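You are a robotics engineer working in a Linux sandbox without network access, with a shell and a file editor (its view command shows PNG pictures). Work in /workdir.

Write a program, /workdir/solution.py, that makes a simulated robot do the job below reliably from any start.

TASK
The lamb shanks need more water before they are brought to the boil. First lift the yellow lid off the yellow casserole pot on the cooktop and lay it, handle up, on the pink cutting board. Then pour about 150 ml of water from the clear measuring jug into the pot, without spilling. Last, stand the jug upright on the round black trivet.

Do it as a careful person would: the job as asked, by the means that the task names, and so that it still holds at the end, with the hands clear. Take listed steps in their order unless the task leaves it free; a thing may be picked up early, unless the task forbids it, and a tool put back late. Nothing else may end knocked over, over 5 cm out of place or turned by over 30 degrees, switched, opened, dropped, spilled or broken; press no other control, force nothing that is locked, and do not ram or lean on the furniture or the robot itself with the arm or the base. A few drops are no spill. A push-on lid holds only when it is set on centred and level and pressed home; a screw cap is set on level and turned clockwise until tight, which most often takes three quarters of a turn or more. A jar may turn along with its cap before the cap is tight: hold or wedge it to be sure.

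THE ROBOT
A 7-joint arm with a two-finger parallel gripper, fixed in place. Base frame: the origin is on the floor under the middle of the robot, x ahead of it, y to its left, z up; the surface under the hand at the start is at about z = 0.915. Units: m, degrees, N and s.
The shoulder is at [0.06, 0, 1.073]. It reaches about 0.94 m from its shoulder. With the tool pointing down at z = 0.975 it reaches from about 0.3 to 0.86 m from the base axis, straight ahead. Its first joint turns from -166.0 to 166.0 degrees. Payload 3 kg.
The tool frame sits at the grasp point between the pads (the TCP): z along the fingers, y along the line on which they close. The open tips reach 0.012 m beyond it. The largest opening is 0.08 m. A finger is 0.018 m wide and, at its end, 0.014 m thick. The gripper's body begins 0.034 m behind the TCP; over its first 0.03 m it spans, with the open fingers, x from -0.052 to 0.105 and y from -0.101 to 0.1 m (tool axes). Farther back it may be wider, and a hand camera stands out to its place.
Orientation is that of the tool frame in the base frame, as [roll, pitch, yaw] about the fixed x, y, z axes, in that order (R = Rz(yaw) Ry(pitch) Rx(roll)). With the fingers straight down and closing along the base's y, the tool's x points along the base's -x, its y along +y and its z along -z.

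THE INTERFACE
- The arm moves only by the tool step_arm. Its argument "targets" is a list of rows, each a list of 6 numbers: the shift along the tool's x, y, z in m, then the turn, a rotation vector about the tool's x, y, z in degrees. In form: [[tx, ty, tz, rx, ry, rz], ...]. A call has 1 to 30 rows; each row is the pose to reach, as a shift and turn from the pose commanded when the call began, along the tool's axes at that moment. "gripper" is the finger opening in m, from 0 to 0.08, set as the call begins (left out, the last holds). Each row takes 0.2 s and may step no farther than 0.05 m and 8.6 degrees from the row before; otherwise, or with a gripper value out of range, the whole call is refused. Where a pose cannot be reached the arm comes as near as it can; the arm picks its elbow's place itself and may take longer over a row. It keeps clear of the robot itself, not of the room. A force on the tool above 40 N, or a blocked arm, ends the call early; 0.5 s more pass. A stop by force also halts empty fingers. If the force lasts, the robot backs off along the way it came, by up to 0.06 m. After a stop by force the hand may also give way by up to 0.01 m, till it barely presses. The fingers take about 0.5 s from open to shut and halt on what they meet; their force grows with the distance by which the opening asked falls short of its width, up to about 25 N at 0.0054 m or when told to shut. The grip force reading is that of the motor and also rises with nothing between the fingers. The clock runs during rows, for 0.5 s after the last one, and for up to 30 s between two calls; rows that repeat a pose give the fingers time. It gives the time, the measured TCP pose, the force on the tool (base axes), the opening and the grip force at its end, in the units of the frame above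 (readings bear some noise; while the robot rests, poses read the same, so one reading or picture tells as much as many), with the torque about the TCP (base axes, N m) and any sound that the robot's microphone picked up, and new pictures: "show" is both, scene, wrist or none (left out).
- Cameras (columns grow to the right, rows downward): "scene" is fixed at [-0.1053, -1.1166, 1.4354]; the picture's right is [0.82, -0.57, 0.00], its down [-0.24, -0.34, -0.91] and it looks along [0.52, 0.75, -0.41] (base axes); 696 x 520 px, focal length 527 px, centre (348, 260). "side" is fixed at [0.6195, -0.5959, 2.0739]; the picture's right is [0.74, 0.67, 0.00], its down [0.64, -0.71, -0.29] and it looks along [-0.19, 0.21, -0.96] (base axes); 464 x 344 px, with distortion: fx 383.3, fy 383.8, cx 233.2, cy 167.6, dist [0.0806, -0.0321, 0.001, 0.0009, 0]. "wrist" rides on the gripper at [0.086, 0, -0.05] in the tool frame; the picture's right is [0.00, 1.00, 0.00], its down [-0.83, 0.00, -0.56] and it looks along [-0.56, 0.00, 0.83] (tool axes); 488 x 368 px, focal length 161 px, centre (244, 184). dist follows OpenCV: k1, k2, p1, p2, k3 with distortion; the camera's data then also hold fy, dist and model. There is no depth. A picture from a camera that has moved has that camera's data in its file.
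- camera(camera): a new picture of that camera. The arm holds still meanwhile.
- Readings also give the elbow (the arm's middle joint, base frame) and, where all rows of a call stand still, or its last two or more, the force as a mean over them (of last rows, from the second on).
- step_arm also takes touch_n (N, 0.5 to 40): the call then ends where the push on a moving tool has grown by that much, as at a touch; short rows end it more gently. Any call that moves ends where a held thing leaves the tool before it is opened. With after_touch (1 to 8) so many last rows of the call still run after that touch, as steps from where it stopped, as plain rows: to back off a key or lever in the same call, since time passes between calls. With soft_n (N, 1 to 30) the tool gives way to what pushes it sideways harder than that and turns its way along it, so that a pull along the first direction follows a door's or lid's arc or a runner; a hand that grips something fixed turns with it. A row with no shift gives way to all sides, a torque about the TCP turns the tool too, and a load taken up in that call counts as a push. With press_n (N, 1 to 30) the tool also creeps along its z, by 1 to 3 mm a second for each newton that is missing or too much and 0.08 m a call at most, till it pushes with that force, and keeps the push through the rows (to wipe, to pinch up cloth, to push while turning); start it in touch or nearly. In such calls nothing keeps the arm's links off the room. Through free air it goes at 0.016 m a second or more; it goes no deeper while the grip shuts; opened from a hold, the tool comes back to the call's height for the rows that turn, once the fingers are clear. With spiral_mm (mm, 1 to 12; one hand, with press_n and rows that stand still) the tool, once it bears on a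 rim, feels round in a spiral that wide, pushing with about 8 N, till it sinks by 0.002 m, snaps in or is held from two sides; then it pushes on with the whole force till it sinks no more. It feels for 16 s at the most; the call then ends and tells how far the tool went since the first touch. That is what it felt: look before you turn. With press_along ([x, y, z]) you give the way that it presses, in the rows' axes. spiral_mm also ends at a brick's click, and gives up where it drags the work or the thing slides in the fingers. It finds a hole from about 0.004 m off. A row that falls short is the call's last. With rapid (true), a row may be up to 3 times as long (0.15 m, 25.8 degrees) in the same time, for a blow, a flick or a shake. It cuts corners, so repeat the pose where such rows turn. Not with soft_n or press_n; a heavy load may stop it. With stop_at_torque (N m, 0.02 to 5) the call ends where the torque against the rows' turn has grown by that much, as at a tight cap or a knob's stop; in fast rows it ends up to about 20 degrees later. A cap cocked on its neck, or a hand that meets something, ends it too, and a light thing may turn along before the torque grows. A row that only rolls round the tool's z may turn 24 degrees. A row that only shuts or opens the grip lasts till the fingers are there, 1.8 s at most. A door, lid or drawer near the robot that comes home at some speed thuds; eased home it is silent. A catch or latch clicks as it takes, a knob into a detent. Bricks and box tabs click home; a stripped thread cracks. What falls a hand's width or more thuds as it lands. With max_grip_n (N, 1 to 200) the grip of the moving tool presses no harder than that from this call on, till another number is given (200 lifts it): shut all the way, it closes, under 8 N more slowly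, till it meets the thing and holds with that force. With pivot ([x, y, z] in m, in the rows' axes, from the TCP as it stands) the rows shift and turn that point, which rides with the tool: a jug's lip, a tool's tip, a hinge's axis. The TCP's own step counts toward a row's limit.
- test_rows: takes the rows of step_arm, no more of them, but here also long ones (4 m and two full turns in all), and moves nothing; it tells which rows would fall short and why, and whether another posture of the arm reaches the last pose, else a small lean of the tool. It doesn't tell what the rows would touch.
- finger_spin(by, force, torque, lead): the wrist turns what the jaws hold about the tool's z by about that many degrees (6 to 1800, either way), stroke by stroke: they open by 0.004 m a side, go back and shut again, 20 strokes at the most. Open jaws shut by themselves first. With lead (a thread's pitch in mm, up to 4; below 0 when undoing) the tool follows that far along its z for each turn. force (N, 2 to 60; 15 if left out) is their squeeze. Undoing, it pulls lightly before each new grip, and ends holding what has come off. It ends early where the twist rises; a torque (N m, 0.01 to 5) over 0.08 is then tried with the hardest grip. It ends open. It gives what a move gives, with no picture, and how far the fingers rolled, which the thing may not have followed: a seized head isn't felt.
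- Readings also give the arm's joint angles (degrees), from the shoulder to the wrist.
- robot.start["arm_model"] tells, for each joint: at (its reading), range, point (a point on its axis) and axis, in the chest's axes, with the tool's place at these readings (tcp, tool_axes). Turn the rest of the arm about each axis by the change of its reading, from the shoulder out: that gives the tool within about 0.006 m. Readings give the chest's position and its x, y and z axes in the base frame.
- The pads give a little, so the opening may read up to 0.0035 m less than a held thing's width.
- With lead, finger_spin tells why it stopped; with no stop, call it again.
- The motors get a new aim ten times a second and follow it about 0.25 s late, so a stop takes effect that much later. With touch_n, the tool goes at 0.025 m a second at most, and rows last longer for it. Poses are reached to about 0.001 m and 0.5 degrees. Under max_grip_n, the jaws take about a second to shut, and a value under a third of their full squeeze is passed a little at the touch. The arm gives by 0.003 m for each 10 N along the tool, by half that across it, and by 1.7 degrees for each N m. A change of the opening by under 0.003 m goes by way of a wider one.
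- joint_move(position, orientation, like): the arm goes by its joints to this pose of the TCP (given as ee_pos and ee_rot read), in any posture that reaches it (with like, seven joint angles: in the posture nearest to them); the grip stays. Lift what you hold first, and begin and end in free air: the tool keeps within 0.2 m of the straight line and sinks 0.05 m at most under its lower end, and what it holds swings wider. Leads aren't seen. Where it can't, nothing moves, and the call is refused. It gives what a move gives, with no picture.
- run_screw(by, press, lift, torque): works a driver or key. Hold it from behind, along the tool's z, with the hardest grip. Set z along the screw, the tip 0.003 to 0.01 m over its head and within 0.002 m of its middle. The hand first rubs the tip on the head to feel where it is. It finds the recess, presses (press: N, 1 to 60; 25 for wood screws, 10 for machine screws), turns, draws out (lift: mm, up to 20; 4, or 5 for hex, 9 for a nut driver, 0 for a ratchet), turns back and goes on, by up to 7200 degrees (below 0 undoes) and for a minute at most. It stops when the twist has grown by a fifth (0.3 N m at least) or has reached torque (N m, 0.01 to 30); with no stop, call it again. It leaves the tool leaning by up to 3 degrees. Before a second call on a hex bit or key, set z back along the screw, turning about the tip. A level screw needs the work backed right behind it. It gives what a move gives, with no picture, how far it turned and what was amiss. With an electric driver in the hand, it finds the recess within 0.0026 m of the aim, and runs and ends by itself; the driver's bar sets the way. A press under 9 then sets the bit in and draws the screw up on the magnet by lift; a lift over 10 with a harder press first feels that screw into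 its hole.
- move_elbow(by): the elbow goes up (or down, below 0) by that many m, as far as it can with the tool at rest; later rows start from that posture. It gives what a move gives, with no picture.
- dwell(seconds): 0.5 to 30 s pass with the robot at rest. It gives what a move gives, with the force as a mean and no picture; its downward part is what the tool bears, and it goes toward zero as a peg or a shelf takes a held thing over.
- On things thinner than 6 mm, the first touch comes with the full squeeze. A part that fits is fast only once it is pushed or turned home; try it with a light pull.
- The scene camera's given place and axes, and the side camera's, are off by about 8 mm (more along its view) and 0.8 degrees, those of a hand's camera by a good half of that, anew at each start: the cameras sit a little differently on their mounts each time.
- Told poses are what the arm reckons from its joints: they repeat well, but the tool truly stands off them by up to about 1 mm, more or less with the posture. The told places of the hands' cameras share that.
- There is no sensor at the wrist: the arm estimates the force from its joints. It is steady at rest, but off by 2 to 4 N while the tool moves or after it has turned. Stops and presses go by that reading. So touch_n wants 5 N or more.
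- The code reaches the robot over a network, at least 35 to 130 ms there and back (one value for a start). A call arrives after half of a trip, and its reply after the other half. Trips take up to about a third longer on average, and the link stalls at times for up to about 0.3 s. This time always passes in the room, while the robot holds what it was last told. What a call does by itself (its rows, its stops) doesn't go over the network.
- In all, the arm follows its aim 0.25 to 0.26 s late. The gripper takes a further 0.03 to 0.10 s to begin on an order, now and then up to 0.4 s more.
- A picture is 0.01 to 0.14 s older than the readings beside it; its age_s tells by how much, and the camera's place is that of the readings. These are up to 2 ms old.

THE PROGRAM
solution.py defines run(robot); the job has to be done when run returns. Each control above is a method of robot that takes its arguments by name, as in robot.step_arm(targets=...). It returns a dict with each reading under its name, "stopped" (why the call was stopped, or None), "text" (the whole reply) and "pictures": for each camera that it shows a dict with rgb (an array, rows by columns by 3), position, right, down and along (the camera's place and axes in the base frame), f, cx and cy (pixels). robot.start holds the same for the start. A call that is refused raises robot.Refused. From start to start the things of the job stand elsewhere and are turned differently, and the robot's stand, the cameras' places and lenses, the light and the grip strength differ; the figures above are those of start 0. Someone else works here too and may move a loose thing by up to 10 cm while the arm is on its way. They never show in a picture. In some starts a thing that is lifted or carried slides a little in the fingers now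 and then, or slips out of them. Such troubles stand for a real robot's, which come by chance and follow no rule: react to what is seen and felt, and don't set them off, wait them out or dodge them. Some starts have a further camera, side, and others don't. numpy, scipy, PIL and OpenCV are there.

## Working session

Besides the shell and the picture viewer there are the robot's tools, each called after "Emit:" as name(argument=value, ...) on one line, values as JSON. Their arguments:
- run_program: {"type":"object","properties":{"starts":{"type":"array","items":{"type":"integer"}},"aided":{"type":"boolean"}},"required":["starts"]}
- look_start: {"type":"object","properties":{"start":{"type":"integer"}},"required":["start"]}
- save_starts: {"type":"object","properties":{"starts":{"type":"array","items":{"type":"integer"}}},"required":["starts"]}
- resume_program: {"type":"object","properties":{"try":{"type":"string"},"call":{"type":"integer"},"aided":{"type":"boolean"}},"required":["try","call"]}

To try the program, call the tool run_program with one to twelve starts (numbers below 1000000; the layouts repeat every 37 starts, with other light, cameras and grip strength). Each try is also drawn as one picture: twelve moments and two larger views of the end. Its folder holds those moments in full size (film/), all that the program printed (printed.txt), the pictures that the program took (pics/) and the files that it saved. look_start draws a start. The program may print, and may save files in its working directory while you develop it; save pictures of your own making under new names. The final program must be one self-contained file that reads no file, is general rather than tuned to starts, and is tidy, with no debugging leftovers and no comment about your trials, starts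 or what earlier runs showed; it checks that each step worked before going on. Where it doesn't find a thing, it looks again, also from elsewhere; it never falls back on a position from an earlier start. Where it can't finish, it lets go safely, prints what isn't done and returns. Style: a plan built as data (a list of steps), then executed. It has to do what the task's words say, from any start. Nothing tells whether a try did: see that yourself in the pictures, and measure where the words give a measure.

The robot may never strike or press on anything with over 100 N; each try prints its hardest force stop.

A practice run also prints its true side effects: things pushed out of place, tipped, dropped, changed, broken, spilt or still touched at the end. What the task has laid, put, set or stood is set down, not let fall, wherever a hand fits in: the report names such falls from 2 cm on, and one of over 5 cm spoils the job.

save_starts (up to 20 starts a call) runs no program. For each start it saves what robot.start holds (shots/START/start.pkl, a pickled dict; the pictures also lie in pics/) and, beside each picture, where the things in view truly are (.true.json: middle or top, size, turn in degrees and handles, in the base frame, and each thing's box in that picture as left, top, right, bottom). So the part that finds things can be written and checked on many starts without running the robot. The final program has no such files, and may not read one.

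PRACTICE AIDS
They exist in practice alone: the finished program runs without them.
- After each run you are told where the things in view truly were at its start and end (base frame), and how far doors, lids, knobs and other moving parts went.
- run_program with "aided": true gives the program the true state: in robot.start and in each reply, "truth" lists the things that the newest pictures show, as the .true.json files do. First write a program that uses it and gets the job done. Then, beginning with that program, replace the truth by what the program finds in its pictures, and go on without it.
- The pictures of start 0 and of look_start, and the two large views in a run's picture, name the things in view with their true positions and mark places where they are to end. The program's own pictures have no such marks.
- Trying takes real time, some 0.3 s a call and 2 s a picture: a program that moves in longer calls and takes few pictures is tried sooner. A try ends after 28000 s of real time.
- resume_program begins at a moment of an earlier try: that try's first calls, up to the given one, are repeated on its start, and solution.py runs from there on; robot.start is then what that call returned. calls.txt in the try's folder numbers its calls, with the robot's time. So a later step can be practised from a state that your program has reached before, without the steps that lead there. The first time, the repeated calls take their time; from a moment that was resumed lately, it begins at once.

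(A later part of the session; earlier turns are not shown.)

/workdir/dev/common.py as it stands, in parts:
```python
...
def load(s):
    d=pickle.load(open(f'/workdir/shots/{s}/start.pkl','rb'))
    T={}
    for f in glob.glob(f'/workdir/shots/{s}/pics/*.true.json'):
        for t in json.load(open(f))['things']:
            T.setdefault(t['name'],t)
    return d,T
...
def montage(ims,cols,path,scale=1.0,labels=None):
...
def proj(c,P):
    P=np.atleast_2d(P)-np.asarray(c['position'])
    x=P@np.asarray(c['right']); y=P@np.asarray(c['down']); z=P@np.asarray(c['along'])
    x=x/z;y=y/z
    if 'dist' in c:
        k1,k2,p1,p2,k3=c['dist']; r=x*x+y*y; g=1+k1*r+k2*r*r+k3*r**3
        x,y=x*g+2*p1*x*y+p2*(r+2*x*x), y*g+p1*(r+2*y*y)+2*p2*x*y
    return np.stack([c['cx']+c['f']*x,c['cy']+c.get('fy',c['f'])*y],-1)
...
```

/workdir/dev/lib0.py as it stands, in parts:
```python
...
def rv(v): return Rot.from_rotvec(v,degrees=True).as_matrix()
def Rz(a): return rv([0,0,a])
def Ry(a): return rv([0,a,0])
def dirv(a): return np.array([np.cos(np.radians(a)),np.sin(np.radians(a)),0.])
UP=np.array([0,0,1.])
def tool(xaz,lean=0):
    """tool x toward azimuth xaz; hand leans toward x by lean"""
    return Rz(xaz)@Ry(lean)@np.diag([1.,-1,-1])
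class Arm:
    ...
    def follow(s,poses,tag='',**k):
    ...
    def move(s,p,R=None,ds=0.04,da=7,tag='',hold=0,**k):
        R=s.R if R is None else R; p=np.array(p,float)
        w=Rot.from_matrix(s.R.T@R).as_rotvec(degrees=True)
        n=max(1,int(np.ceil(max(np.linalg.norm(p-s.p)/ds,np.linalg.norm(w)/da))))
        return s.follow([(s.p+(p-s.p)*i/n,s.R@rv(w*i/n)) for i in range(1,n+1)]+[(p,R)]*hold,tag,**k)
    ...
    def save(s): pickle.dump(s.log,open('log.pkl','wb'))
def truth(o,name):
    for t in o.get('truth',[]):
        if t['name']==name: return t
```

Emit:
run_program(starts=[0], aided=true)

```text
start 0: the program ran to its end; ended at 72 s after 33 calls; force stops 0; side effects: water jug is still touched; picture: runs/004_start0/film.png
truly, at the start (base frame, m): casserole lid middle [0.678, -0.159, 1.06], turned -119.0 degrees; pink cutting board middle [0.642, -0.396, 0.922], turned 0.0 degrees; measuring jug middle [0.311, -0.357, 0.987], turned -138.0 degrees; casserole pot middle [0.671, -0.116, 0.97], turned -105.0 degrees; trivet top [0.296, -0.785, 0.933], turned 113.0 degrees; onion wedge middle [0.599, -0.116, 0.969], turned 44.0 degrees; onion wedge middle [0.612, -0.065, 0.97], turned 72.0 degrees; lamb shank middle [0.626, -0.142, 0.952], turned -101.0 degrees; lamb shank middle [0.689, -0.039, 0.956], turned 162.0 degrees
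truly, at the end (base frame, m): casserole lid middle [0.643, -0.415, 0.966], turned -135.0 degrees; pink cutting board middle [0.642, -0.396, 0.922], turned 0.0 degrees; measuring jug middle [0.305, -0.357, 1.014], turned -136.0 degrees; casserole pot middle [0.671, -0.116, 0.97], turned -105.0 degrees; trivet top [0.296, -0.785, 0.933], turned 113.0 degrees; back right burner knob middle [0.274, -0.08, 0.848], turned to 0.0 degrees (shut 0.0, open 190.0); top kitchen unit drawer middle [0.488, -0.556, 0.79], slid to 0.0 (shut 0.0, open 0.635); trivet middle [0.296, -0.785, 0.924], turned 113.0 degrees
truly, parts that move: back right burner knob turns from 0 (shut) to 190 (open) degrees: 0 at the start, 0 to 0 on the way, 0 at the end; top kitchen unit drawer slides from 0 (shut) to 635 (open) mm: 0 at the start, 0 to 0 on the way, 0 at the end; front right burner knob turns from 0 (shut) to 190 (open) degrees: 0 at the start, 0 to 0 on the way, 0 at the end; second kitchen unit drawer slides from 0 (shut) to 635 (open) mm: 0 at the start, 0 to 0 on the way, 0 at the end
, -90.1] F [0.8, -0.1, 0.6] M [0.04, 0.14, -0.11] w 0.08 0.0 q [-11.7, -8.8, -46.2, 121.3, -6.7, 65.1, -144.7]  
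24  t 49.1 [0.3207, -0.468, 1.0185] [-179.8, 10.1, -89.9] F [0.1, -0.3, -0.3] M [0.17, 0.06, 0.04] w 0.08 0.0 q [-14.4, 9.0, -49.7, 117.3, 12.4, 66.5, -160.3]  
25  t 50.1 [0.3214, -0.468, 0.9785] [-179.4, 20.0, -89.7] F [0.6, 0.7, -0.4] M [0.02, 0.03, 0.02] w 0.08 0.1 q [-21.1, 19.6, -46.5, 111.4, 22.6, 75.4, -168.1]  
26  t 51.4 [0.3215, -0.4679, 1.1187] [-179.8, 0.1, -90.2] F [0.8, 0.8, -0.9] M [-0.02, -0.06, -0.21] w 0.08 0.1 q [-11.9, -5.7, -47.4, 115.9, -4.3, 68.0, -147.4]  
27  t 52.8 [0.2653, -0.3577, 1.0981] [-179.9, -0.2, -79.9] F [1.3, -0.6, 0.3] M [0.17, 0.02, -0.06] w 0.0298 0.1 q [-17.3, -32.3, -37.9, 139.5, -20.7, 68.1, -142.8]  
28  t 54.8 [0.265, -0.3577, 1.0383] [180.0, 0.0, -79.9] F [1.4, 0.9, -0.4] M [0.02, 0.14, 0.04] w 0.0298 0.0 q [-16.7, -28.4, -41.6, 145.4, -21.7, 58.5, -143.0]  
29  t 56.4 [0.2651, -0.3579, 1.0388] [-179.2, -0.1, -80.2] F [2.5, -0.8, 1.0] M [-0.01, -0.31, -0.15] w 0.0036 25.1 q [-16.7, -28.8, -41.8, 145.6, -21.4, 58.1, -143.1]  
{'name': 'measuring jug', 'centre': [0.309, -0.357, 0.988], 'size': [0.173, 0.12, 0.145], 'yaw': -137.0, 'tilt': 0, 'foot_top_z': [0.915, 1.06], 'handles': [[0.25, -0.411, 0.995]]}
30  t 58.1 [0.2648, -0.3581, 1.0533] [-180.0, 0.0, -79.9] F [1.3, -0.6, -5.1] M [0.08, 0.32, -0.17] w 0.0032 25.5 q [-16.9, -29.6, -40.7, 144.0, -21.6, 61.1, -142.9]  
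{'name': 'measuring jug', 'centre': [0.305, -0.357, 0.999], 'size': [0.173, 0.12, 0.145], 'yaw': -137.0, 'tilt': 4, 'foot_top_z': [0.919, 1.079], 'handles': [[0.247, -0.412, 1.011]]}
31  t 59.9 [0.2651, -0.3583, 1.0684] [-180.0, 0.0, -79.9] F [0.6, 0.8, -4.5] M [-0.11, 0.25, -0.11] w 0.0032 25.3 q [-16.9, -30.5, -39.8, 142.5, -21.3, 63.6, -142.8]  
{'name': 'measuring jug', 'centre': [0.305, -0.357, 1.014], 'size': [0.173, 0.12, 0.145], 'yaw': -137.0, 'tilt': 4, 'foot_top_z': [0.934, 1.094], 'handles': [[0.248, -0.412, 1.026]]}
32  t 70.5 [0.265, -0.3583, 1.0684] [-180.0, 0.0, -79.9] F [0.5, 0.3, -4.1] M [-0.06, 0.27, -0.09] w 0.0032 25.2 q [-16.9, -30.5, -39.8, 142.5, -21.3, 63.6, -142.8]  
33  t 71.9 [0.2651, -0.3583, 1.0684] [-180.0, 0.0, -79.9] F [0.6, 0.3, -4.2] M [-0.06, 0.29, -0.07] w 0.0032 24.9 q [-16.9, -30.5, -39.8, 142.5, -21.3, 63.6, -142.8]  
{'name': 'measuring jug', 'centre': [0.305, -0.357, 1.014], 'size': [0.173, 0.12, 0.145], 'yaw': -136.0, 'tilt': 4, 'foot_top_z': [0.934, 1.094], 'handles': [[0.248, -0.412, 1.026]]}
```

```bash
cd /workdir/dev && head -42 ../runs/004_start0/printed.txt | grep -v chest | sed "s/'size[^]]*],//; s/'name': //" | cut -c1-260; python3 -c "
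from common import *
L=pickle.load(open('../runs/004_start0/log.pkl','rb'))
S=[1,2,3,4,8,13,14,15]
montage([L[s][1]['pictures']['wrist']['rgb'] for s in S]+[L[13][1]['pictures']['scene']['rgb'][100:468,150:638]],3,'/tmp/m.png',1.2,S+[13])
S=[16,17,18,20,22,23,24,25,33]
montage([L[s][1]['pictures']['wrist']['rgb'] for s in S],3,'/tmp/m2.png',1.3,S)
"
```

```text
0 start t 0.0 [0.4552, -0.1686, 1.3051] [180.0, 0.0, 180.0] F [0.0, 0.0, 0.0] M [0.0, 0.0, 0.0] w 0.08 0.0 q [-19.5, -20.6, -2.7, 105.8, -1.0, 94.8, -22.2]  
1  t 1.6 [0.5799, -0.1624, 1.2004] [-179.8, 19.7, 180.0] F [0.5, 0.7, -0.2] M [-0.28, 0.04, 0.06] w 0.08 0.1 q [-16.5, -14.0, -2.2, 120.8, 6.7, 54.7, -21.7]  
2  t 3.1 [0.6005, -0.1236, 1.1494] [179.8, 19.9, 150.7] F [-0.8, 0.2, 0.2] M [-0.22, -0.04, 0.32] w 0.08 0.0 q [-19.8, -11.3, 7.8, 125.6, -5.6, 46.7, 20.5]  
3  t 6.5 [0.6796, -0.1631, 1.2006] [179.8, 0.2, -119.0] F [2.2, 1.0, -0.7] M [-0.3, 0.28, -0.09] w 0.08 0.0 q [-18.1, 15.5, 3.9, 79.0, -0.8, 85.6, -75.2]  
4  t 7.5 [0.6796, -0.1629, 1.1402] [179.9, 0.2, -119.2] F [1.7, 0.6, -0.6] M [-0.25, 0.27, -0.07] w 0.08 0.1 q [-18.1, 14.8, 3.8, 88.8, -0.8, 76.5, -75.0]  
5  t 9.0 [0.6798, -0.1628, 1.0909] [179.8, 0.1, -118.7] F [2.4, 0.0, -0.7] M [-0.2, 0.13, -0.03] w 0.06 0.0 q [-18.1, 15.7, 3.7, 94.8, -0.9, 69.6, -75.4]  
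6  t 10.6 [0.6799, -0.1629, 1.091] [179.8, 0.2, -118.7] F [2.4, -0.1, -1.2] M [-0.21, 0.16, 0.0] w 0.0226 24.9 q [-18.1, 15.7, 3.8, 94.8, -0.9, 69.7, -75.5]  
{'casserole lid', 'centre': [0.678, -0.159, 1.06],  'yaw': -119.0, 'tilt': 8, 'foot_top_z': [1.001, 1.119], 'handles': [[0.68, -0.163, 1.091]]}
7  t 13.2 [0.6801, -0.1626, 1.1201] [179.8, -0.1, -119.1] F [2.8, 1.0, -16.4] M [-0.24, 0.07, -0.03] w 0.0218 25.3 q [-17.9, 15.0, 3.7, 91.3, -1.0, 73.8, -75.0]  
{'casserole lid', 'centre': [0.68, -0.162, 1.088],  'yaw': -119.0, 'tilt': 0, 'foot_top_z': [1.049, 1.126], 'handles': [[0.68, -0.162, 1.119]]}
8  t 15.8 [0.6804, -0.1629, 1.1505] [179.8, -0.1, -119.1] F [3.2, 0.0, -16.2] M [-0.07, 0.31, -0.08] w 0.0218 25.0 q [-17.9, 14.9, 3.7, 87.1, -1.0, 78.2, -75.0]  
{'casserole lid', 'centre': [0.681, -0.162, 1.118],  'yaw': -119.0, 'tilt': 0, 'foot_top_z': [1.08, 1.156], 'handles': [[0.681, -0.163, 1.149]]}
9  t 19.7 [0.6425, -0.4157, 1.1503] [-179.9, 0.0, -135.0] F [1.7, 1.5, -15.9] M [-0.28, 0.15, -0.15] w 0.0218 24.6 q [-32.4, 32.5, -4.9, 60.6, 2.6, 86.9, -81.7]  
{'casserole lid', 'centre': [0.643, -0.415, 1.117],  'yaw': -135.0, 'tilt': 1, 'foot_top_z': [1.079, 1.156], 'handles': [[0.643, -0.415, 1.149]]}
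10  t 21.7 [0.642, -0.4157, 1.0296] [179.9, -0.1, -135.0] F [2.1, 0.7, -17.1] M [-0.24, 0.22, -0.05] w 0.0218 24.6 q [-32.0, 32.5, -4.7, 78.3, 2.6, 69.5, -81.9]  
{'casserole lid', 'centre': [0.643, -0.415, 0.997],  'yaw': -135.0, 'tilt': 0, 'foot_top_z': [0.959, 1.035], 'handles': [[0.642, -0.415, 1.029]]}
11  t 24.6 [0.6421, -0.4155, 0.9984] [179.9, -0.1, -135.0] F [-1.0, 0.2, -10.7] M [0.24, 0.13, 0.11] w 0.0218 24.6 q [-32.1, 33.7, -4.5, 81.0, 2.7, 65.5, -82.0] stopped in row 12: the force on the tool changed by as much as was asked; the commanded pose now li
{'casserole lid', 'centre': [0.642, -0.415, 0.966],  'yaw': -135.0, 'tilt': 0, 'foot_top_z': [0.929, 1.002], 'handles': [[0.642, -0.415, 0.997]]}
clock: 24.6
ee_pos: [0.6421, -0.4155, 0.9984]
ee_rot: [179.9, -0.1, -135.0]
wrist_force: [-1.0, 0.2, -10.7]
moment: [0.24, 0.13, 0.11]
width: 0.0218
finger_force: 24.6
joint angles: [-32.1, 33.7, -4.5, 81.0, 2.7, 65.5, -82.0]
elbow: [0.2631, -0.1351, 1.2899]
joints allow a turn about the tool's z of: [220.0, -140.0]
stopped in row 12: the force on the tool changed by as much as was asked; the commanded pose now lies on the row's line, as far along as the tool got
12  t 26.8 [0.6424, -0.4156, 0.9971] [179.9, -0.1, -135.0] F [-0.4, -0.8, 0.8] M [0.07, -0.07, 0.0] w 0.06 0.1 q [-32.1, 33.9, -4.5, 80.8, 2.7, 65.5, -82.0]  
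{'casserole lid', 'centre': [0.643, -0.415, 0.966],  'yaw': -135.0, 'tilt': 0, 'foot_top_z': [0.929, 1.002], 'handles': [[0.643, -0.415, 0.997]]}
13  t 28.3 [0.6418, -0.4162, 1.1981] [-179.9, -0.1, -135.0] F [-1.6, 0.3, 1.4] M [-0.19, -0.13, 0.0] w 0.06 0.0 q [-33.3, 37.1, -4.4, 45.9, 2.6, 97.0, -81.5]  
{'casserole lid', 'centre': [0.643, -0.415, 0.966],  'yaw': -135.0, 'tilt': 0, 'foot_top_z': [0.929, 1.002], 'handles': [[0.643, -0.415, 0.997]]}
14  t 30.6 [0.5988, -0.1196, 1.2493] [-179.9, 0.0, -180.0] F [-2.4, -0.7, 1.1] M [0.0, -0.3, 0.12] w 0.06 0.1 q [-13.3, -1.0, 0.8, 93.5, 0.0, 87.6, -12.5]  
15  t 31.7 [0.6796, -0.12, 1.2004] [180.0, 0.0, -179.9] F [-1.8, -0.5, 1.0] M [-0.02, -0.24, 0.01] w 0.06 0.1 q [-12.1, 13.4, 1.4, 82.0, -0.4, 84.7, -10.8]  
16  t 34.5 [0.3203, -0.3479, 1.2189] [179.9, 0.2, -179.9] F [-2.1, 0.2, -0.3] M [0.05, -0.15, 0.04] w 0.06 0.1 q [-28.4, -24.4, -20.1, 120.3, -8.0, 82.7, -45.9]  
17  t 35.7 [0.3209, -0.3485, 1.1384] [-180.0, 0.0, -179.9] F [-1.1, -1.8, 0.4] M [0.29, -0.12, 0.19] w 0.08 0.1 q [-28.6, -23.8, -21.5, 131.5, -8.9, 71.0, -45.6]  
18  t 37.6 [0.3211, -0.3481, 1.1387] [-180.0, 0.2, 134.8] F [-2.9, -3.2, 0.9] M [0.27, -0.22, 0.18] w 0.08 0.0 q [-35.8, -23.1, -15.2, 131.7, -6.2, 70.5, -2.6]  
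19  t 39.6 [0.321, -0.3478, 1.1391] [180.0, -0.1, 89.8] F [-4.4, -1.8, 1.8] M [0.22, -0.36, 0.25] w 0.08 0.1 q [-42.6, -22.4, -9.3, 131.6, -3.6, 70.6, 40.3]  
20  t 42.8 [0.3214, -0.3482, 1.1386] [179.8, 0.3, 180.0] F [-2.1, -1.3, 0.7] M [0.27, -0.34, 0.04] w 0.08 0.0 q [-29.3, -23.7, -21.0, 131.5, -8.4, 71.0, -45.8]  
```

View /tmp/m.png

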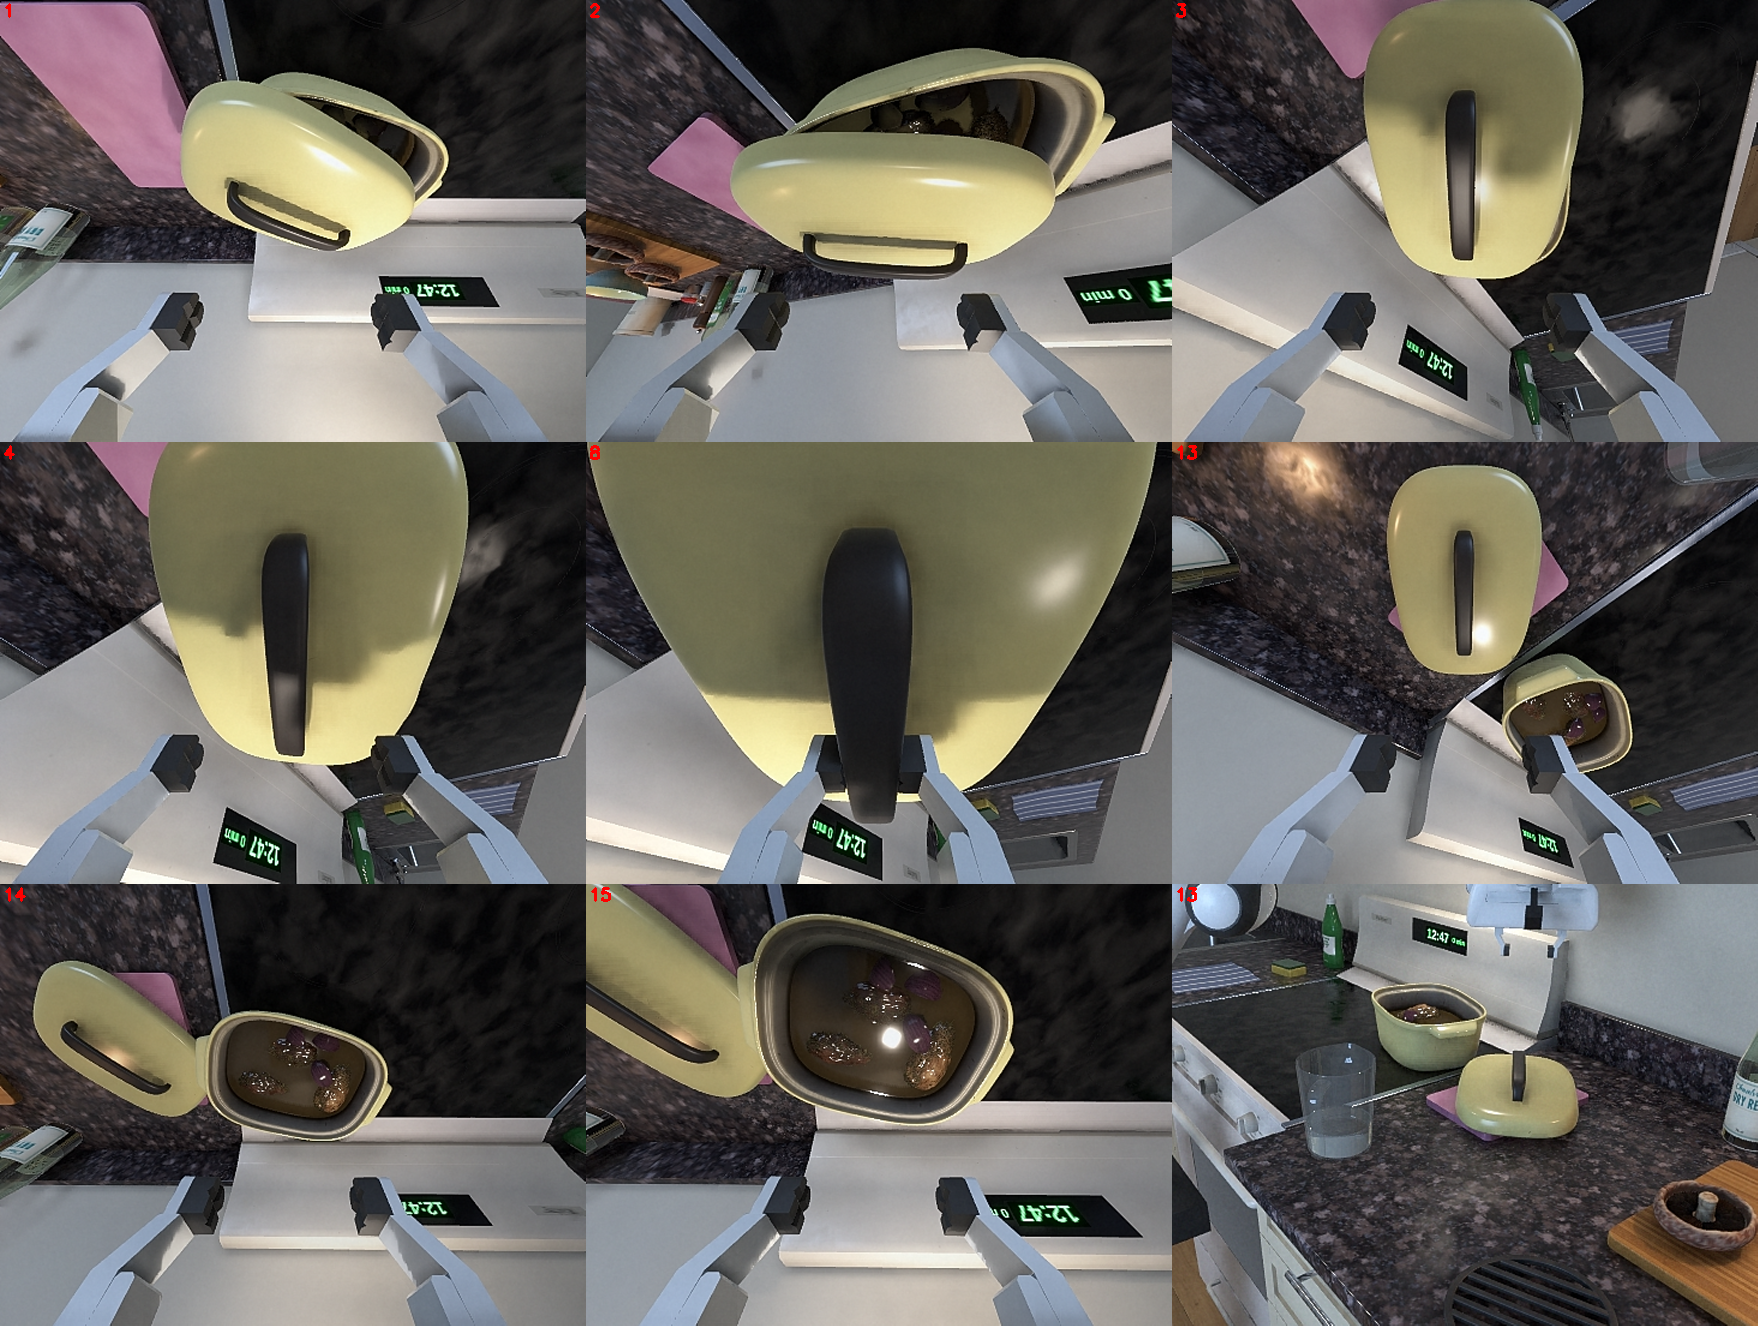

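View /tmp/m2.png

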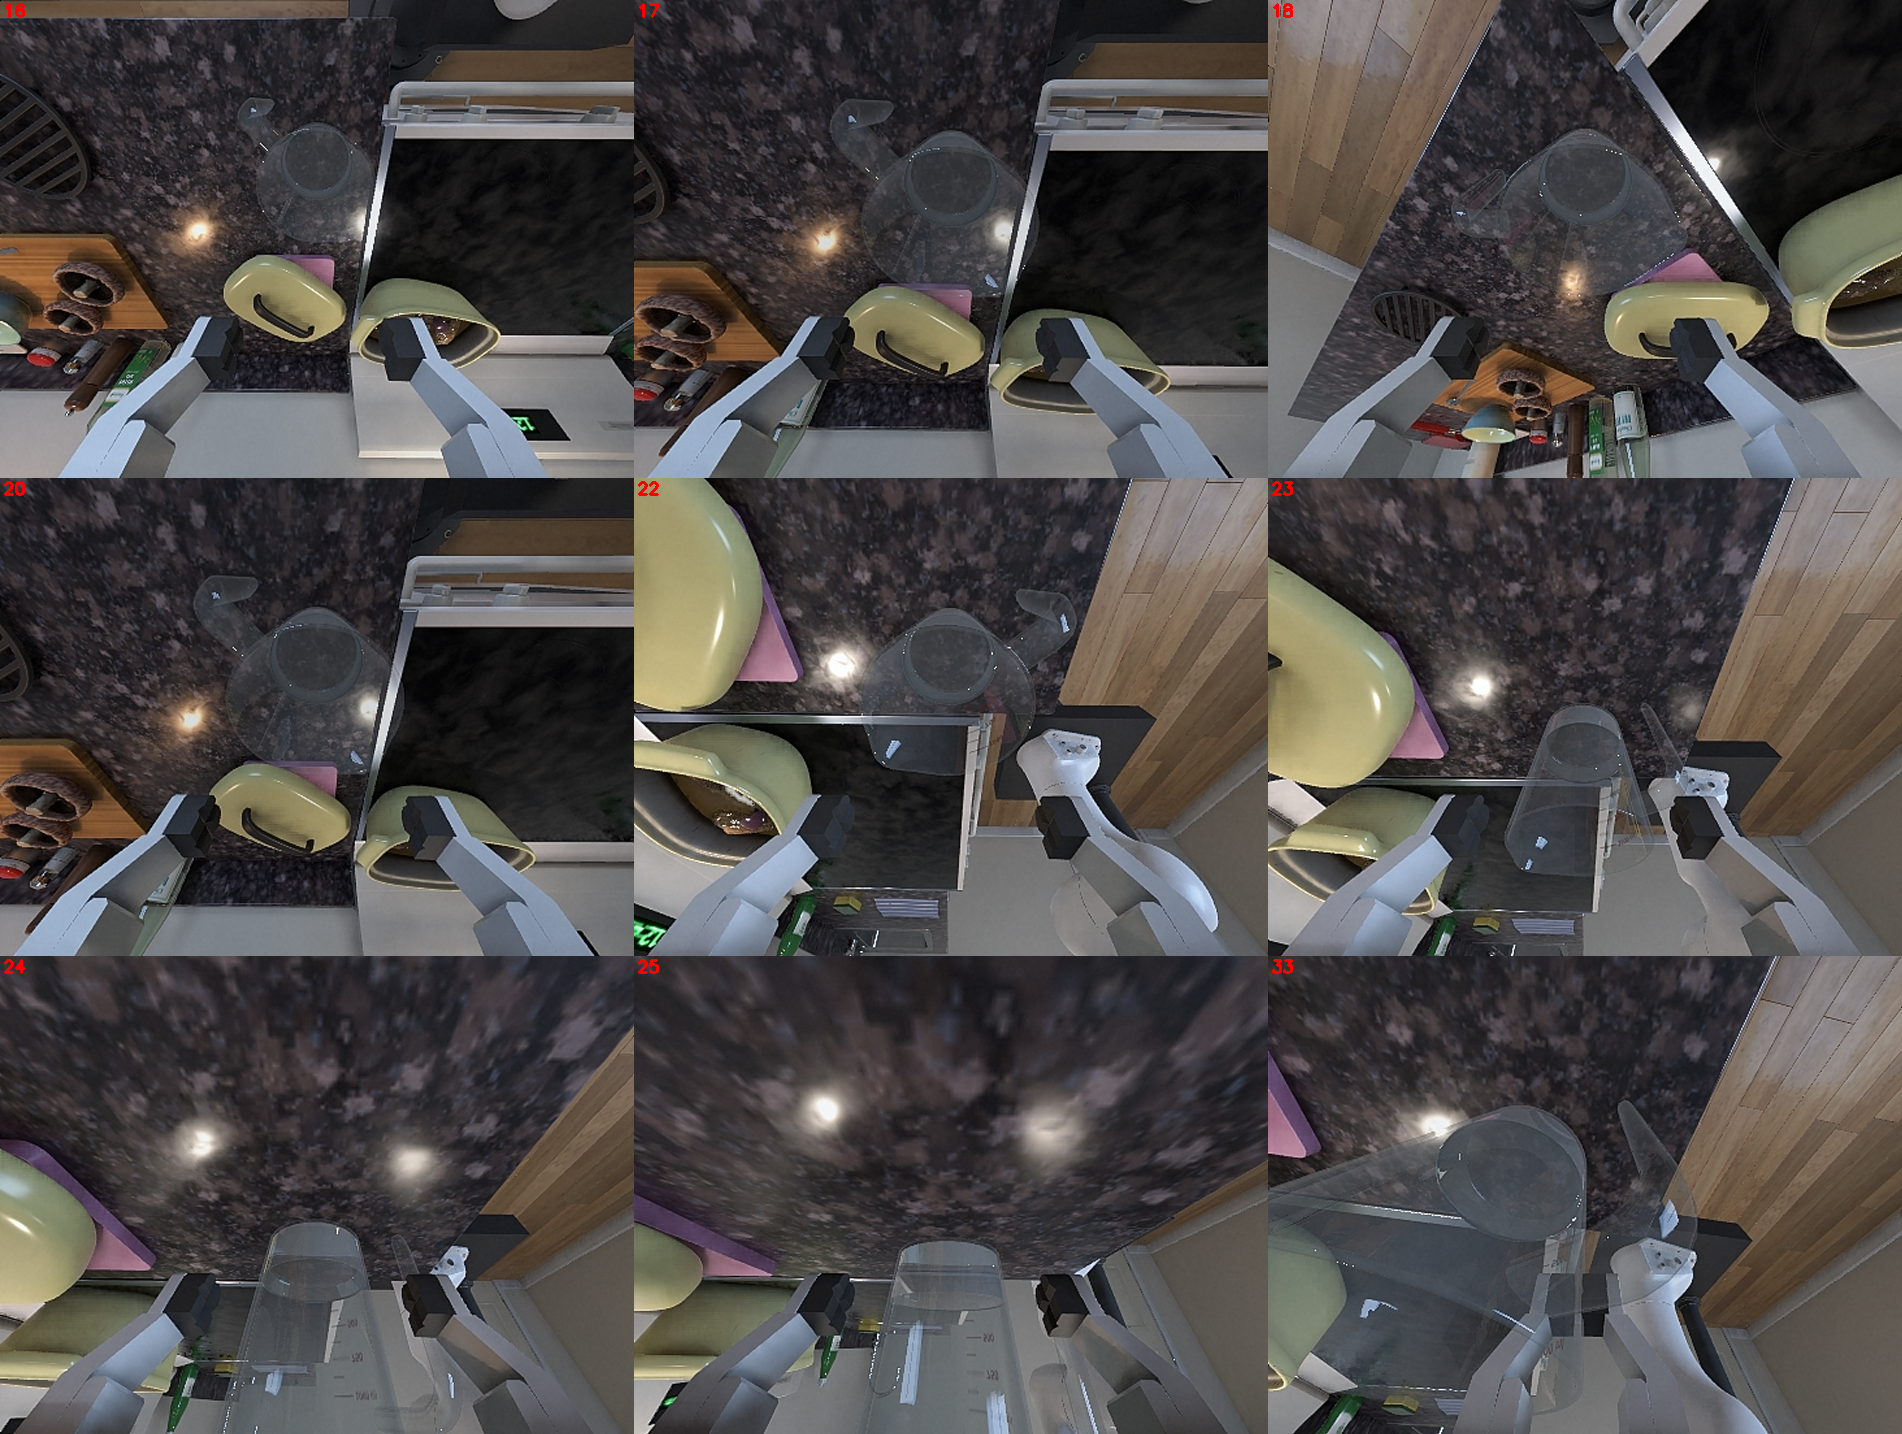

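```bash
cd /workdir
cd dev && cat > calib.py <<'E'
from common import *
from lib0 import eul,rv,dirv,UP
from scipy.optimize import least_squares
def wviews(L):
    V=[];last=None
    for i,(t,o) in enumerate(L):
        if 'ee_pos' in o: last=o
        if 'wrist' in o.get('pictures',{}):
            c=dict(o['pictures']['wrist']); c['i']=i; c['o']=last; V.append(c)
    return V
def fix(c,x):
    A=np.stack([c['right'],c['down'],c['along']],1); B=A@rv(x[3:])
    d=dict(c); d['position']=c['position']+A@x[:3]; d['right'],d['down'],d['along']=B.T; return d
def ortho(c,x0,y0,nx,ny,res,z=0.915):
    X,Y=np.meshgrid(x0+res*np.arange(nx),y0-res*np.arange(ny))
    P=np.stack([X.ravel(),Y.ravel(),np.full(X.size,z)],1)
    u=proj(c,P)-0.5; u[(P-c['position'])@c['along']<0.02]=-10
    u=u.reshape(ny,nx,2).astype(np.float32)
    return cv2.remap(c['rgb'],u[...,0],u[...,1],cv2.INTER_CUBIC),u+0.5
def hit(c,u,z):
    d=np.outer((u[:,0]-c['cx'])/c['f'],c['right'])+np.outer((u[:,1]-c['cy'])/c['f'],c['down'])+c['along']
    return c['position']+d*((z-c['position'][2])/d[:,2])[:,None]
def calib(V,verbose=True,zfree=False):
    sift=cv2.SIFT_create(1500,contrastThreshold=0.01); F=[]
    for c in V:
        p=c['position']; im,u=ortho(c,p[0]-.4,p[1]+.4,400,400,0.002)
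        g=cv2.cvtColor(im,cv2.COLOR_RGB2GRAY); m=cv2.erode(((g>0)&(g<150)).astype(np.uint8),np.ones((11,11)))
        k,d=sift.detectAndCompute(g,m); k=np.array([q.pt for q in k])-0.25
        P=np.c_[p[0]-.4+k[:,0]*.002,p[1]+.4-k[:,1]*.002,np.full(len(k),.915)]
        F.append((P,proj(c,P),d))
    M=[]
    for i in range(len(V)):
        for j in range(i):
            m=cv2.BFMatcher(cv2.NORM_L2,True).match(F[i][2],F[j][2])
            m=np.array([(q.queryIdx,q.trainIdx) for q in m if q.distance<200 and np.linalg.norm(F[i][0][q.queryIdx]-F[j][0][q.trainIdx])<0.03])
            if len(m)>10: M.append((i,j,F[i][1][m[:,0]],F[j][1][m[:,1]]))
    def res(x):
        C=[fix(c,x[:6]) for c in V]
        return np.concatenate([(proj(C[j],hit(C[i],a,.915+x[6]*zfree))-b).ravel() for i,j,a,b in M]+[x[:3]/.005,x[3:6]/.5,x[6:]/.01])
    r=least_squares(res,np.zeros(7),loss='soft_l1',f_scale=0.5,x_scale=[.005]*3+[.5]*3+[.01])
    if verbose: print(len(M),sum(len(m[2]) for m in M),np.round(r.x,4),np.median(abs(res(np.zeros(7)))),np.median(abs(r.fun)))
    return r.x[:6]
if __name__=='__main__':
    L=pickle.load(open('../runs/004_start0/log.pkl','rb')); V=wviews(L)
    x=calib([v for v in V if 16<=v['i']<=27]);calib([v for v in V if 16<=v['i']<=27],zfree=True)
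    calib([v for v in V if v['i'] in (16,18,21)]); calib([v for v in V if v['i'] in (0,16,17,19)])
    np.save('cal0.npy',x)
    montage([ortho(fix(v,x),0.1,0.1,450,550,0.002)[0] for v in V if v['i'] in (0,1,16)]+[ortho(L[0][1]['pictures']['scene'],0.1,0.1,450,550,0.002)[0]],4,'/tmp/m.png')
E
time python3 calib.py
```

```text
64 4683 [ 0.0029 -0.0006  0.0096 -0.1543 -0.2673 -0.2448  0.    ] 0.9949720965304891 0.2333323857556877
64 4683 [ 0.0029 -0.0014  0.0105 -0.1845 -0.2696 -0.2605 -0.0009] 0.9949720965304891 0.23055308127831609
3 322 [ 0.0031 -0.0018  0.0115 -0.274  -0.3649 -0.2439  0.    ] 1.0533312532435275 0.15334658010829116
6 583 [ 0.0039 -0.001   0.0098 -0.2234 -0.4526 -0.2608  0.    ] 0.9250950282742849 0.18617871550495124
real	0m3.862s
user	0m6.983s
sys	0m0.272s
```

View /tmp/m.png

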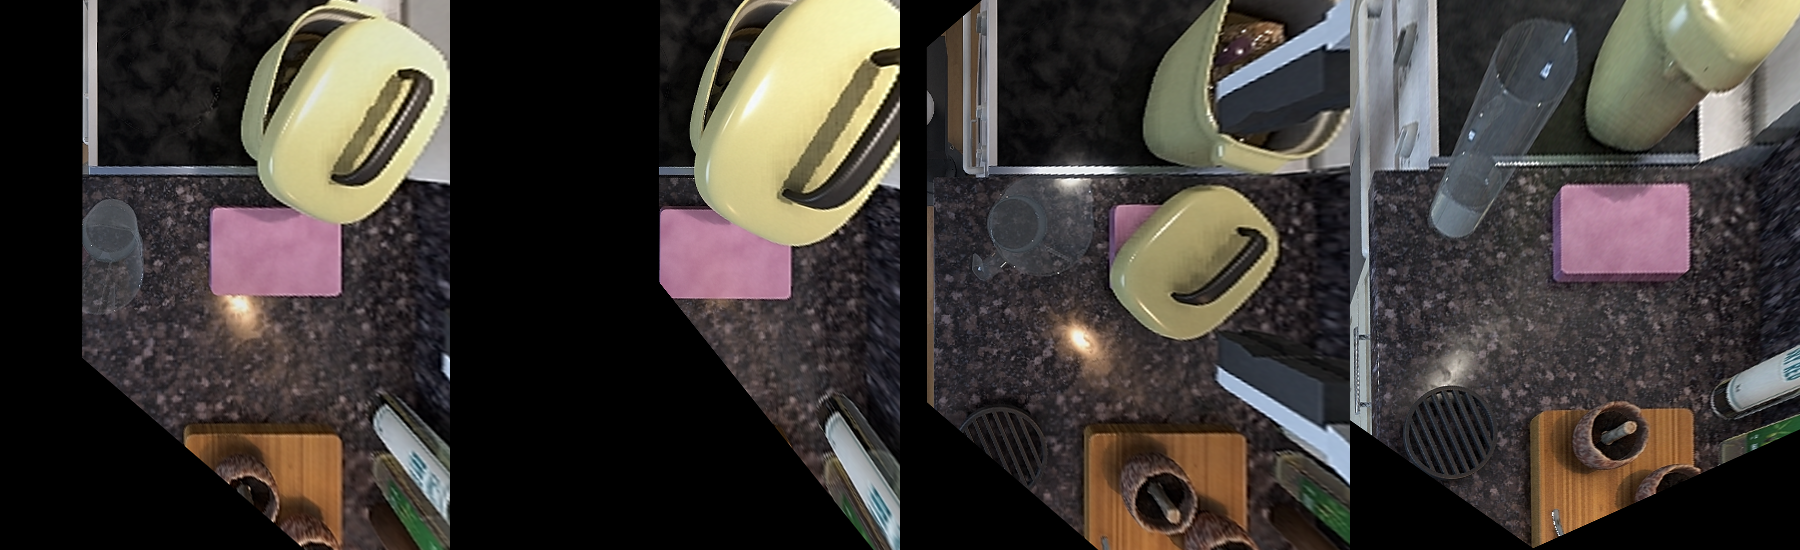

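```bash
cd /workdir
cd dev && cat > kin.py <<'E'
import numpy as np, cv2
from scipy.spatial.transform import Rotation as Rot
class Kin:
    def __init__(s,start):
        m=start['arm_model']; s.at=np.radians(m['at']); s.lim=np.radians(m['range'])
        c=np.array(start['chest position'])
        s.pt=np.array(m['point'])+c; s.ax=np.array(m['axis']); s.ax/=np.linalg.norm(s.ax,axis=1)[:,None]
        s.tcp=np.array(m['tcp'])+c; s.R=Rot.from_matrix(np.array(m['tool_axes']).T).as_matrix()
    def fk(s,q):
        R=np.eye(3);t=np.zeros(3);P=[];A=[]
        for i in range(7):
            P.append(R@s.pt[i]+t);A.append(R@s.ax[i])
            Q=cv2.Rodrigues(s.ax[i]*(q[i]-s.at[i]))[0]
            t=t+R@(s.pt[i]-Q@s.pt[i]);R=R@Q
        return R@s.tcp+t,R@s.R,np.array(P),np.array(A)
    def ik(s,q,p,R,n=30,centre=0):
        q=np.array(q,float)
        for k in range(n):
            p0,R0,P,A=s.fk(q)
            e=np.r_[p-p0,0.3*cv2.Rodrigues(R@R0.T)[0].ravel()]
            if np.linalg.norm(e)<2e-4 and not centre: break
            J=np.r_[np.cross(A,p0-P).T,0.3*A.T]
            Ji=J.T@np.linalg.inv(J@J.T+1e-4*np.eye(6))
            dq=Ji@e
            if centre and k<n-5:
                u=(q-s.lim.mean(1))/(np.ptp(s.lim,axis=1)/2)
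                dq+=(np.eye(7)-Ji@J)@(-centre*u**3)
            dq*=min(1,0.3/max(abs(dq).max(),1e-9))
            q=np.clip(q+dq,s.lim[:,0],s.lim[:,1])
        return q,np.linalg.norm(e)
    def margin(s,q): return np.degrees(np.minimum(q-s.lim[:,0],s.lim[:,1]-q).min())
E
cat > t1.py <<'E'
from common import *
from lib0 import *
from kin import Kin
np.set_printoptions(precision=2,suppress=True,linewidth=200)
K=Kin(load(0)[0])
print(K.fk(np.radians([-16.9, -30.5, -39.8, 142.5, -21.3, 63.6, -142.8]))[0])
def grasp(side,cam=1):
    az=180-32*side
    return 0.057*dirv(az)+0.125*UP, tool(az+90*side*cam)
tip=np.array([0.073,0,0.145])
for pot in ([0.671,-0.116],[0.771,0.384]):
  rad=np.degrees(np.arctan2(pot[1],pot[0]-.06))
  for side in (1,):
    gp,gR=grasp(side)
    for rel in range(40,321,20):
        az=rad+rel; out=[]
        for th in range(0,81,5):
            Rj=Rz(az)@Ry(th); T=np.r_[pot,1.06+max(0,0.14*np.cos(np.radians(th+5)))]; pj=T-Rj@tip
            p,R=pj+Rj@gp,Rj@gR
            if th==0:
                yaw=np.degrees(np.arctan2(R[1,0],R[0,0])); q7=(rad-(yaw-180)+225)%360-225
                q=np.radians([rad,10,0,90,0,80,np.clip(q7,-209,119)])
            q,e=K.ik(q,p,R); out.append((e,K.margin(q)))
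            if th==0:q0=q
        out=np.array(out); print(pot,side,rel,'err %.3f marg %.0f'%(out[:,0].max(),out[:,1].min()),np.degrees(q0[6]).round(),np.degrees(q).round(),K.fk(q)[2][[3,5]].ravel())
E
python3 t1.py
```

```text
[ 0.27 -0.36  1.07]
[0.671, -0.116] 1 40 err 0.000 marg 25 -104.0 [   7.   58.   -6.   31.  -63.  153. -129.] [0.37 0.03 1.17 0.75 0.06 1.25]
[0.671, -0.116] 1 60 err 0.000 marg 48 -127.0 [   5.   34.    2.   72.  -62.  131. -117.] [0.3  0.03 1.29 0.69 0.07 1.27]
[0.671, -0.116] 1 80 err 0.000 marg 59 -150.0 [   4.   20.    3.   93.  -70.  111. -118.] [0.24 0.02 1.34 0.63 0.07 1.27]
[0.671, -0.116] 1 100 err 0.000 marg 39 -170.0 [   3.    9.    2.  109.  -79.   90. -119.] [0.19 0.01 1.37 0.57 0.04 1.27]
[0.671, -0.116] 1 120 err 0.000 marg 20 -189.0 [   1.    1.   -1.  120.  -91.   68. -119.] [ 0.15 -0.    1.39  0.52 -0.    1.27]
[0.671, -0.116] 1 140 err 0.000 marg 2 -207.0 [  -2.   -3.   -6.  124. -108.   45. -115.] [ 0.12 -0.01  1.39  0.49 -0.06  1.27]
[0.671, -0.116] 1 160 err 0.038 marg 0 -209.0 [ -66.   -3.   50.  119. -136.   21.  -95.] [ 0.13 -0.01  1.39  0.5  -0.11  1.29]
[0.671, -0.116] 1 180 err 0.864 marg 0 119.0 [-76.  99.  -6.   6.  77.  93. 119.] [ 0.13 -0.29  0.94  0.23 -0.67  0.92]
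[0.671, -0.116] 1 200 err 0.944 marg 0 103.0 [-77.  99. 112. 139. 164.  64. 119.] [ 0.2  -0.29  1.05  0.44 -0.02  1.21]
[0.671, -0.116] 1 220 err 1.499 marg 0 86.0 [164.  56.  96.   6. 132.  63. 119.] [-0.21 -0.01  1.26 -0.51  0.12  1.48]
[0.671, -0.116] 1 240 err 0.000 marg 47 70.0 [-35.  10.  12. 108.  88.  68.   6.] [ 0.18 -0.06  1.37  0.53 -0.2   1.26]
[0.671, -0.116] 1 260 err 0.000 marg 63 53.0 [-35.  19.  11.  96.  76.  88.   8.] [ 0.22 -0.09  1.34  0.57 -0.24  1.26]
[0.671, -0.116] 1 280 err 0.000 marg 68 34.0 [-33.  31.   9.  78.  68. 107.   9.] [ 0.26 -0.11  1.3   0.62 -0.27  1.26]
[0.671, -0.116] 1 300 err 0.000 marg 48 14.0 [-30.  46.  10.  54.  63. 127.  12.] [ 0.31 -0.13  1.24  0.67 -0.28  1.25]
[0.671, -0.116] 1 320 err 0.021 marg 10 -8.0 [-31.  79.  90.  16.   2. 145.  37.] [ 0.37 -0.09  1.13  0.71 -0.27  1.21]
[0.771, 0.384] 1 40 err 0.171 marg 13 -103.0 [  52.   80.  -82.   19.   -3.  142. -150.] [0.32 0.2  1.12 0.59 0.47 1.18]
[0.771, 0.384] 1 60 err 0.101 marg 18 -126.0 [  56.   79.  -86.   24.   -1.  121. -153.] [0.3  0.21 1.13 0.58 0.48 1.19]
[0.771, 0.384] 1 80 err 0.049 marg 15 -147.0 [  54.   78.  -84.   21.   -2.  105. -155.] [0.31 0.2  1.13 0.58 0.48 1.2 ]
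[0.771, 0.384] 1 100 err 0.461 marg 0 -167.0 [  18.   86.  -71.    6.   -7.  119. -161.] [0.39 0.03 1.07 0.74 0.19 1.11]
[0.771, 0.384] 1 120 err 1.247 marg 0 -186.0 [ 40.  59.   1.  38.  92. -33.  42.] [0.3  0.2  1.17 0.6  0.46 1.2 ]
[0.771, 0.384] 1 140 err 0.969 marg 0 -205.0 [   6.   99.  -45.    6.  -30.  156. -208.] [ 0.37 -0.03  0.97  0.75  0.05  0.93]
[0.771, 0.384] 1 160 err 0.710 marg 0 -209.0 [  49.   99.    6.    6.  -60.   88. -209.] [0.25 0.23 0.94 0.51 0.53 0.92]
[0.771, 0.384] 1 180 err 0.936 marg 0 119.0 [ 34.  99.  16.   6.  48. 135. 119.] [0.3  0.19 0.95 0.63 0.39 0.92]
[0.771, 0.384] 1 200 err 0.991 marg 0 103.0 [ 41.  99.  29.   6.  17. 153.  98.] [0.26 0.23 0.95 0.57 0.47 0.93]
[0.771, 0.384] 1 220 err 1.196 marg 0 85.0 [  17.   62.   -5.   31.  -98.  -33. -144.] [0.37 0.08 1.15 0.74 0.18 1.21]
[0.771, 0.384] 1 240 err 1.239 marg 0 68.0 [110.  99. 103.   6.  83. 179. 119.] [-0.12  0.27  1.04 -0.21  0.65  0.97]
[0.771, 0.384] 1 260 err 0.113 marg 15 50.0 [ 5. 78. 80. 21.  2. 83. 42.] [0.36 0.11 1.13 0.74 0.2  1.2 ]
[0.771, 0.384] 1 280 err 0.104 marg 15 31.0 [  4.  79.  82.  21.   2. 102.  39.] [0.36 0.11 1.12 0.74 0.2  1.19]
[0.771, 0.384] 1 300 err 0.145 marg 15 11.0 [  5.  79.  82.  21.   2. 119.  37.] [0.36 0.11 1.12 0.74 0.21 1.18]
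[0.771, 0.384] 1 320 err 0.198 marg 15 -10.0 [  7.  80.  81.  21.   2. 137.  34.] [0.36 0.12 1.12 0.73 0.23 1.17]
```

```bash
cd /workdir && tail -3 runs/004_start0/calls.txt | cut -c1-200; cat dev/lib0.py > solution.py && cat >> solution.py <<'E'
def run(robot):
    a=Arm(robot)
    try:
        gR=rv(4*dirv(148+90))@tool(148+90); gp=0.058*dirv(148)+0.1235*UP
        tip=np.array([0.073,0,0.145])
        print('tilt',np.degrees(np.arccos((a.R@gR.T)[2,2])), a.p-a.R@gR.T@gp)
        az=-115
        def pose(T,th,az=az):
            Rj=Rz(az)@Ry(th); pj=np.array(T)-Rj@tip
            return pj+Rj@gp,Rj@gR
        def up(c,az): return np.array(c)+Rz(az)@gp,Rz(az)@gR
        a.follow([up([0.32+0.1*t,-0.35+0.15*t,0.945+0.05*min(1,3*t)],42+(az-42)*t) for t in np.linspace(0,1,28)[1:]],show='both')
        c=a.p-a.R@gR.T@gp; T0=c+Rz(az)@tip; T1=np.array([0.45,-0.2,1.15])
        o=a.follow([pose(T0+(T1-T0)*t,45*t) for t in np.linspace(0,1,15)[1:]],show='both');print(truth(o,'measuring jug'))
        o=a.move(*pose([0.671,-0.116,1.15],45),ds=0.02,show='both');print(truth(o,'measuring jug'))
        th0=45
        for th in [55,60,63,65,67,69,71,73,75,76,76,76,60,45]:
            o=a.follow([pose([0.671,-0.116,1.05+0.145*np.cos(np.radians(t+8))],t) for t in np.linspace(th0,th,6)[1:]]+[pose([0.671,-0.116,1.05+0.145*np.cos(np.radians(th+8))],th)]*2,show='both',tag=str(th));print(truth(o,'measuring jug'))
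            print([l for l in o['text'].split('\n') if l.split(':')[0] not in robot.start and 'allow' not in l])
            th0=th
        a.move(*pose(T1,45),ds=0.02)
        a.follow([pose(T0+(T1-T0)*t,45*t) for t in np.linspace(1,0,15)[1:]],show='both')
        a.move(*up([0.296,-0.785,0.97],az),ds=0.03,show='both')
        a.move(*up([0.296,-0.785,0.925],az),ds=0.004,touch_n=6,show='both')
        a.move(a.p,gripper=0.025,hold=2)
        a.move(a.p+0.1*UP,show='both')
        c=np.array([0.296,-0.785,0])
        for r,z,lean in [(0.1,1.1,0),(0.12,1.02,10),(0.12,0.98,20),(0.12,1.12,0)]:
            a.move(c+r*dirv(100)+(z+.018)*UP,tool(100,lean),show='wrist',gripper=0.08)
    finally: a.save()
E
```

```text
31 59.9 s step_arm
32 70.5 s dwell
33 71.9 s step_arm
```

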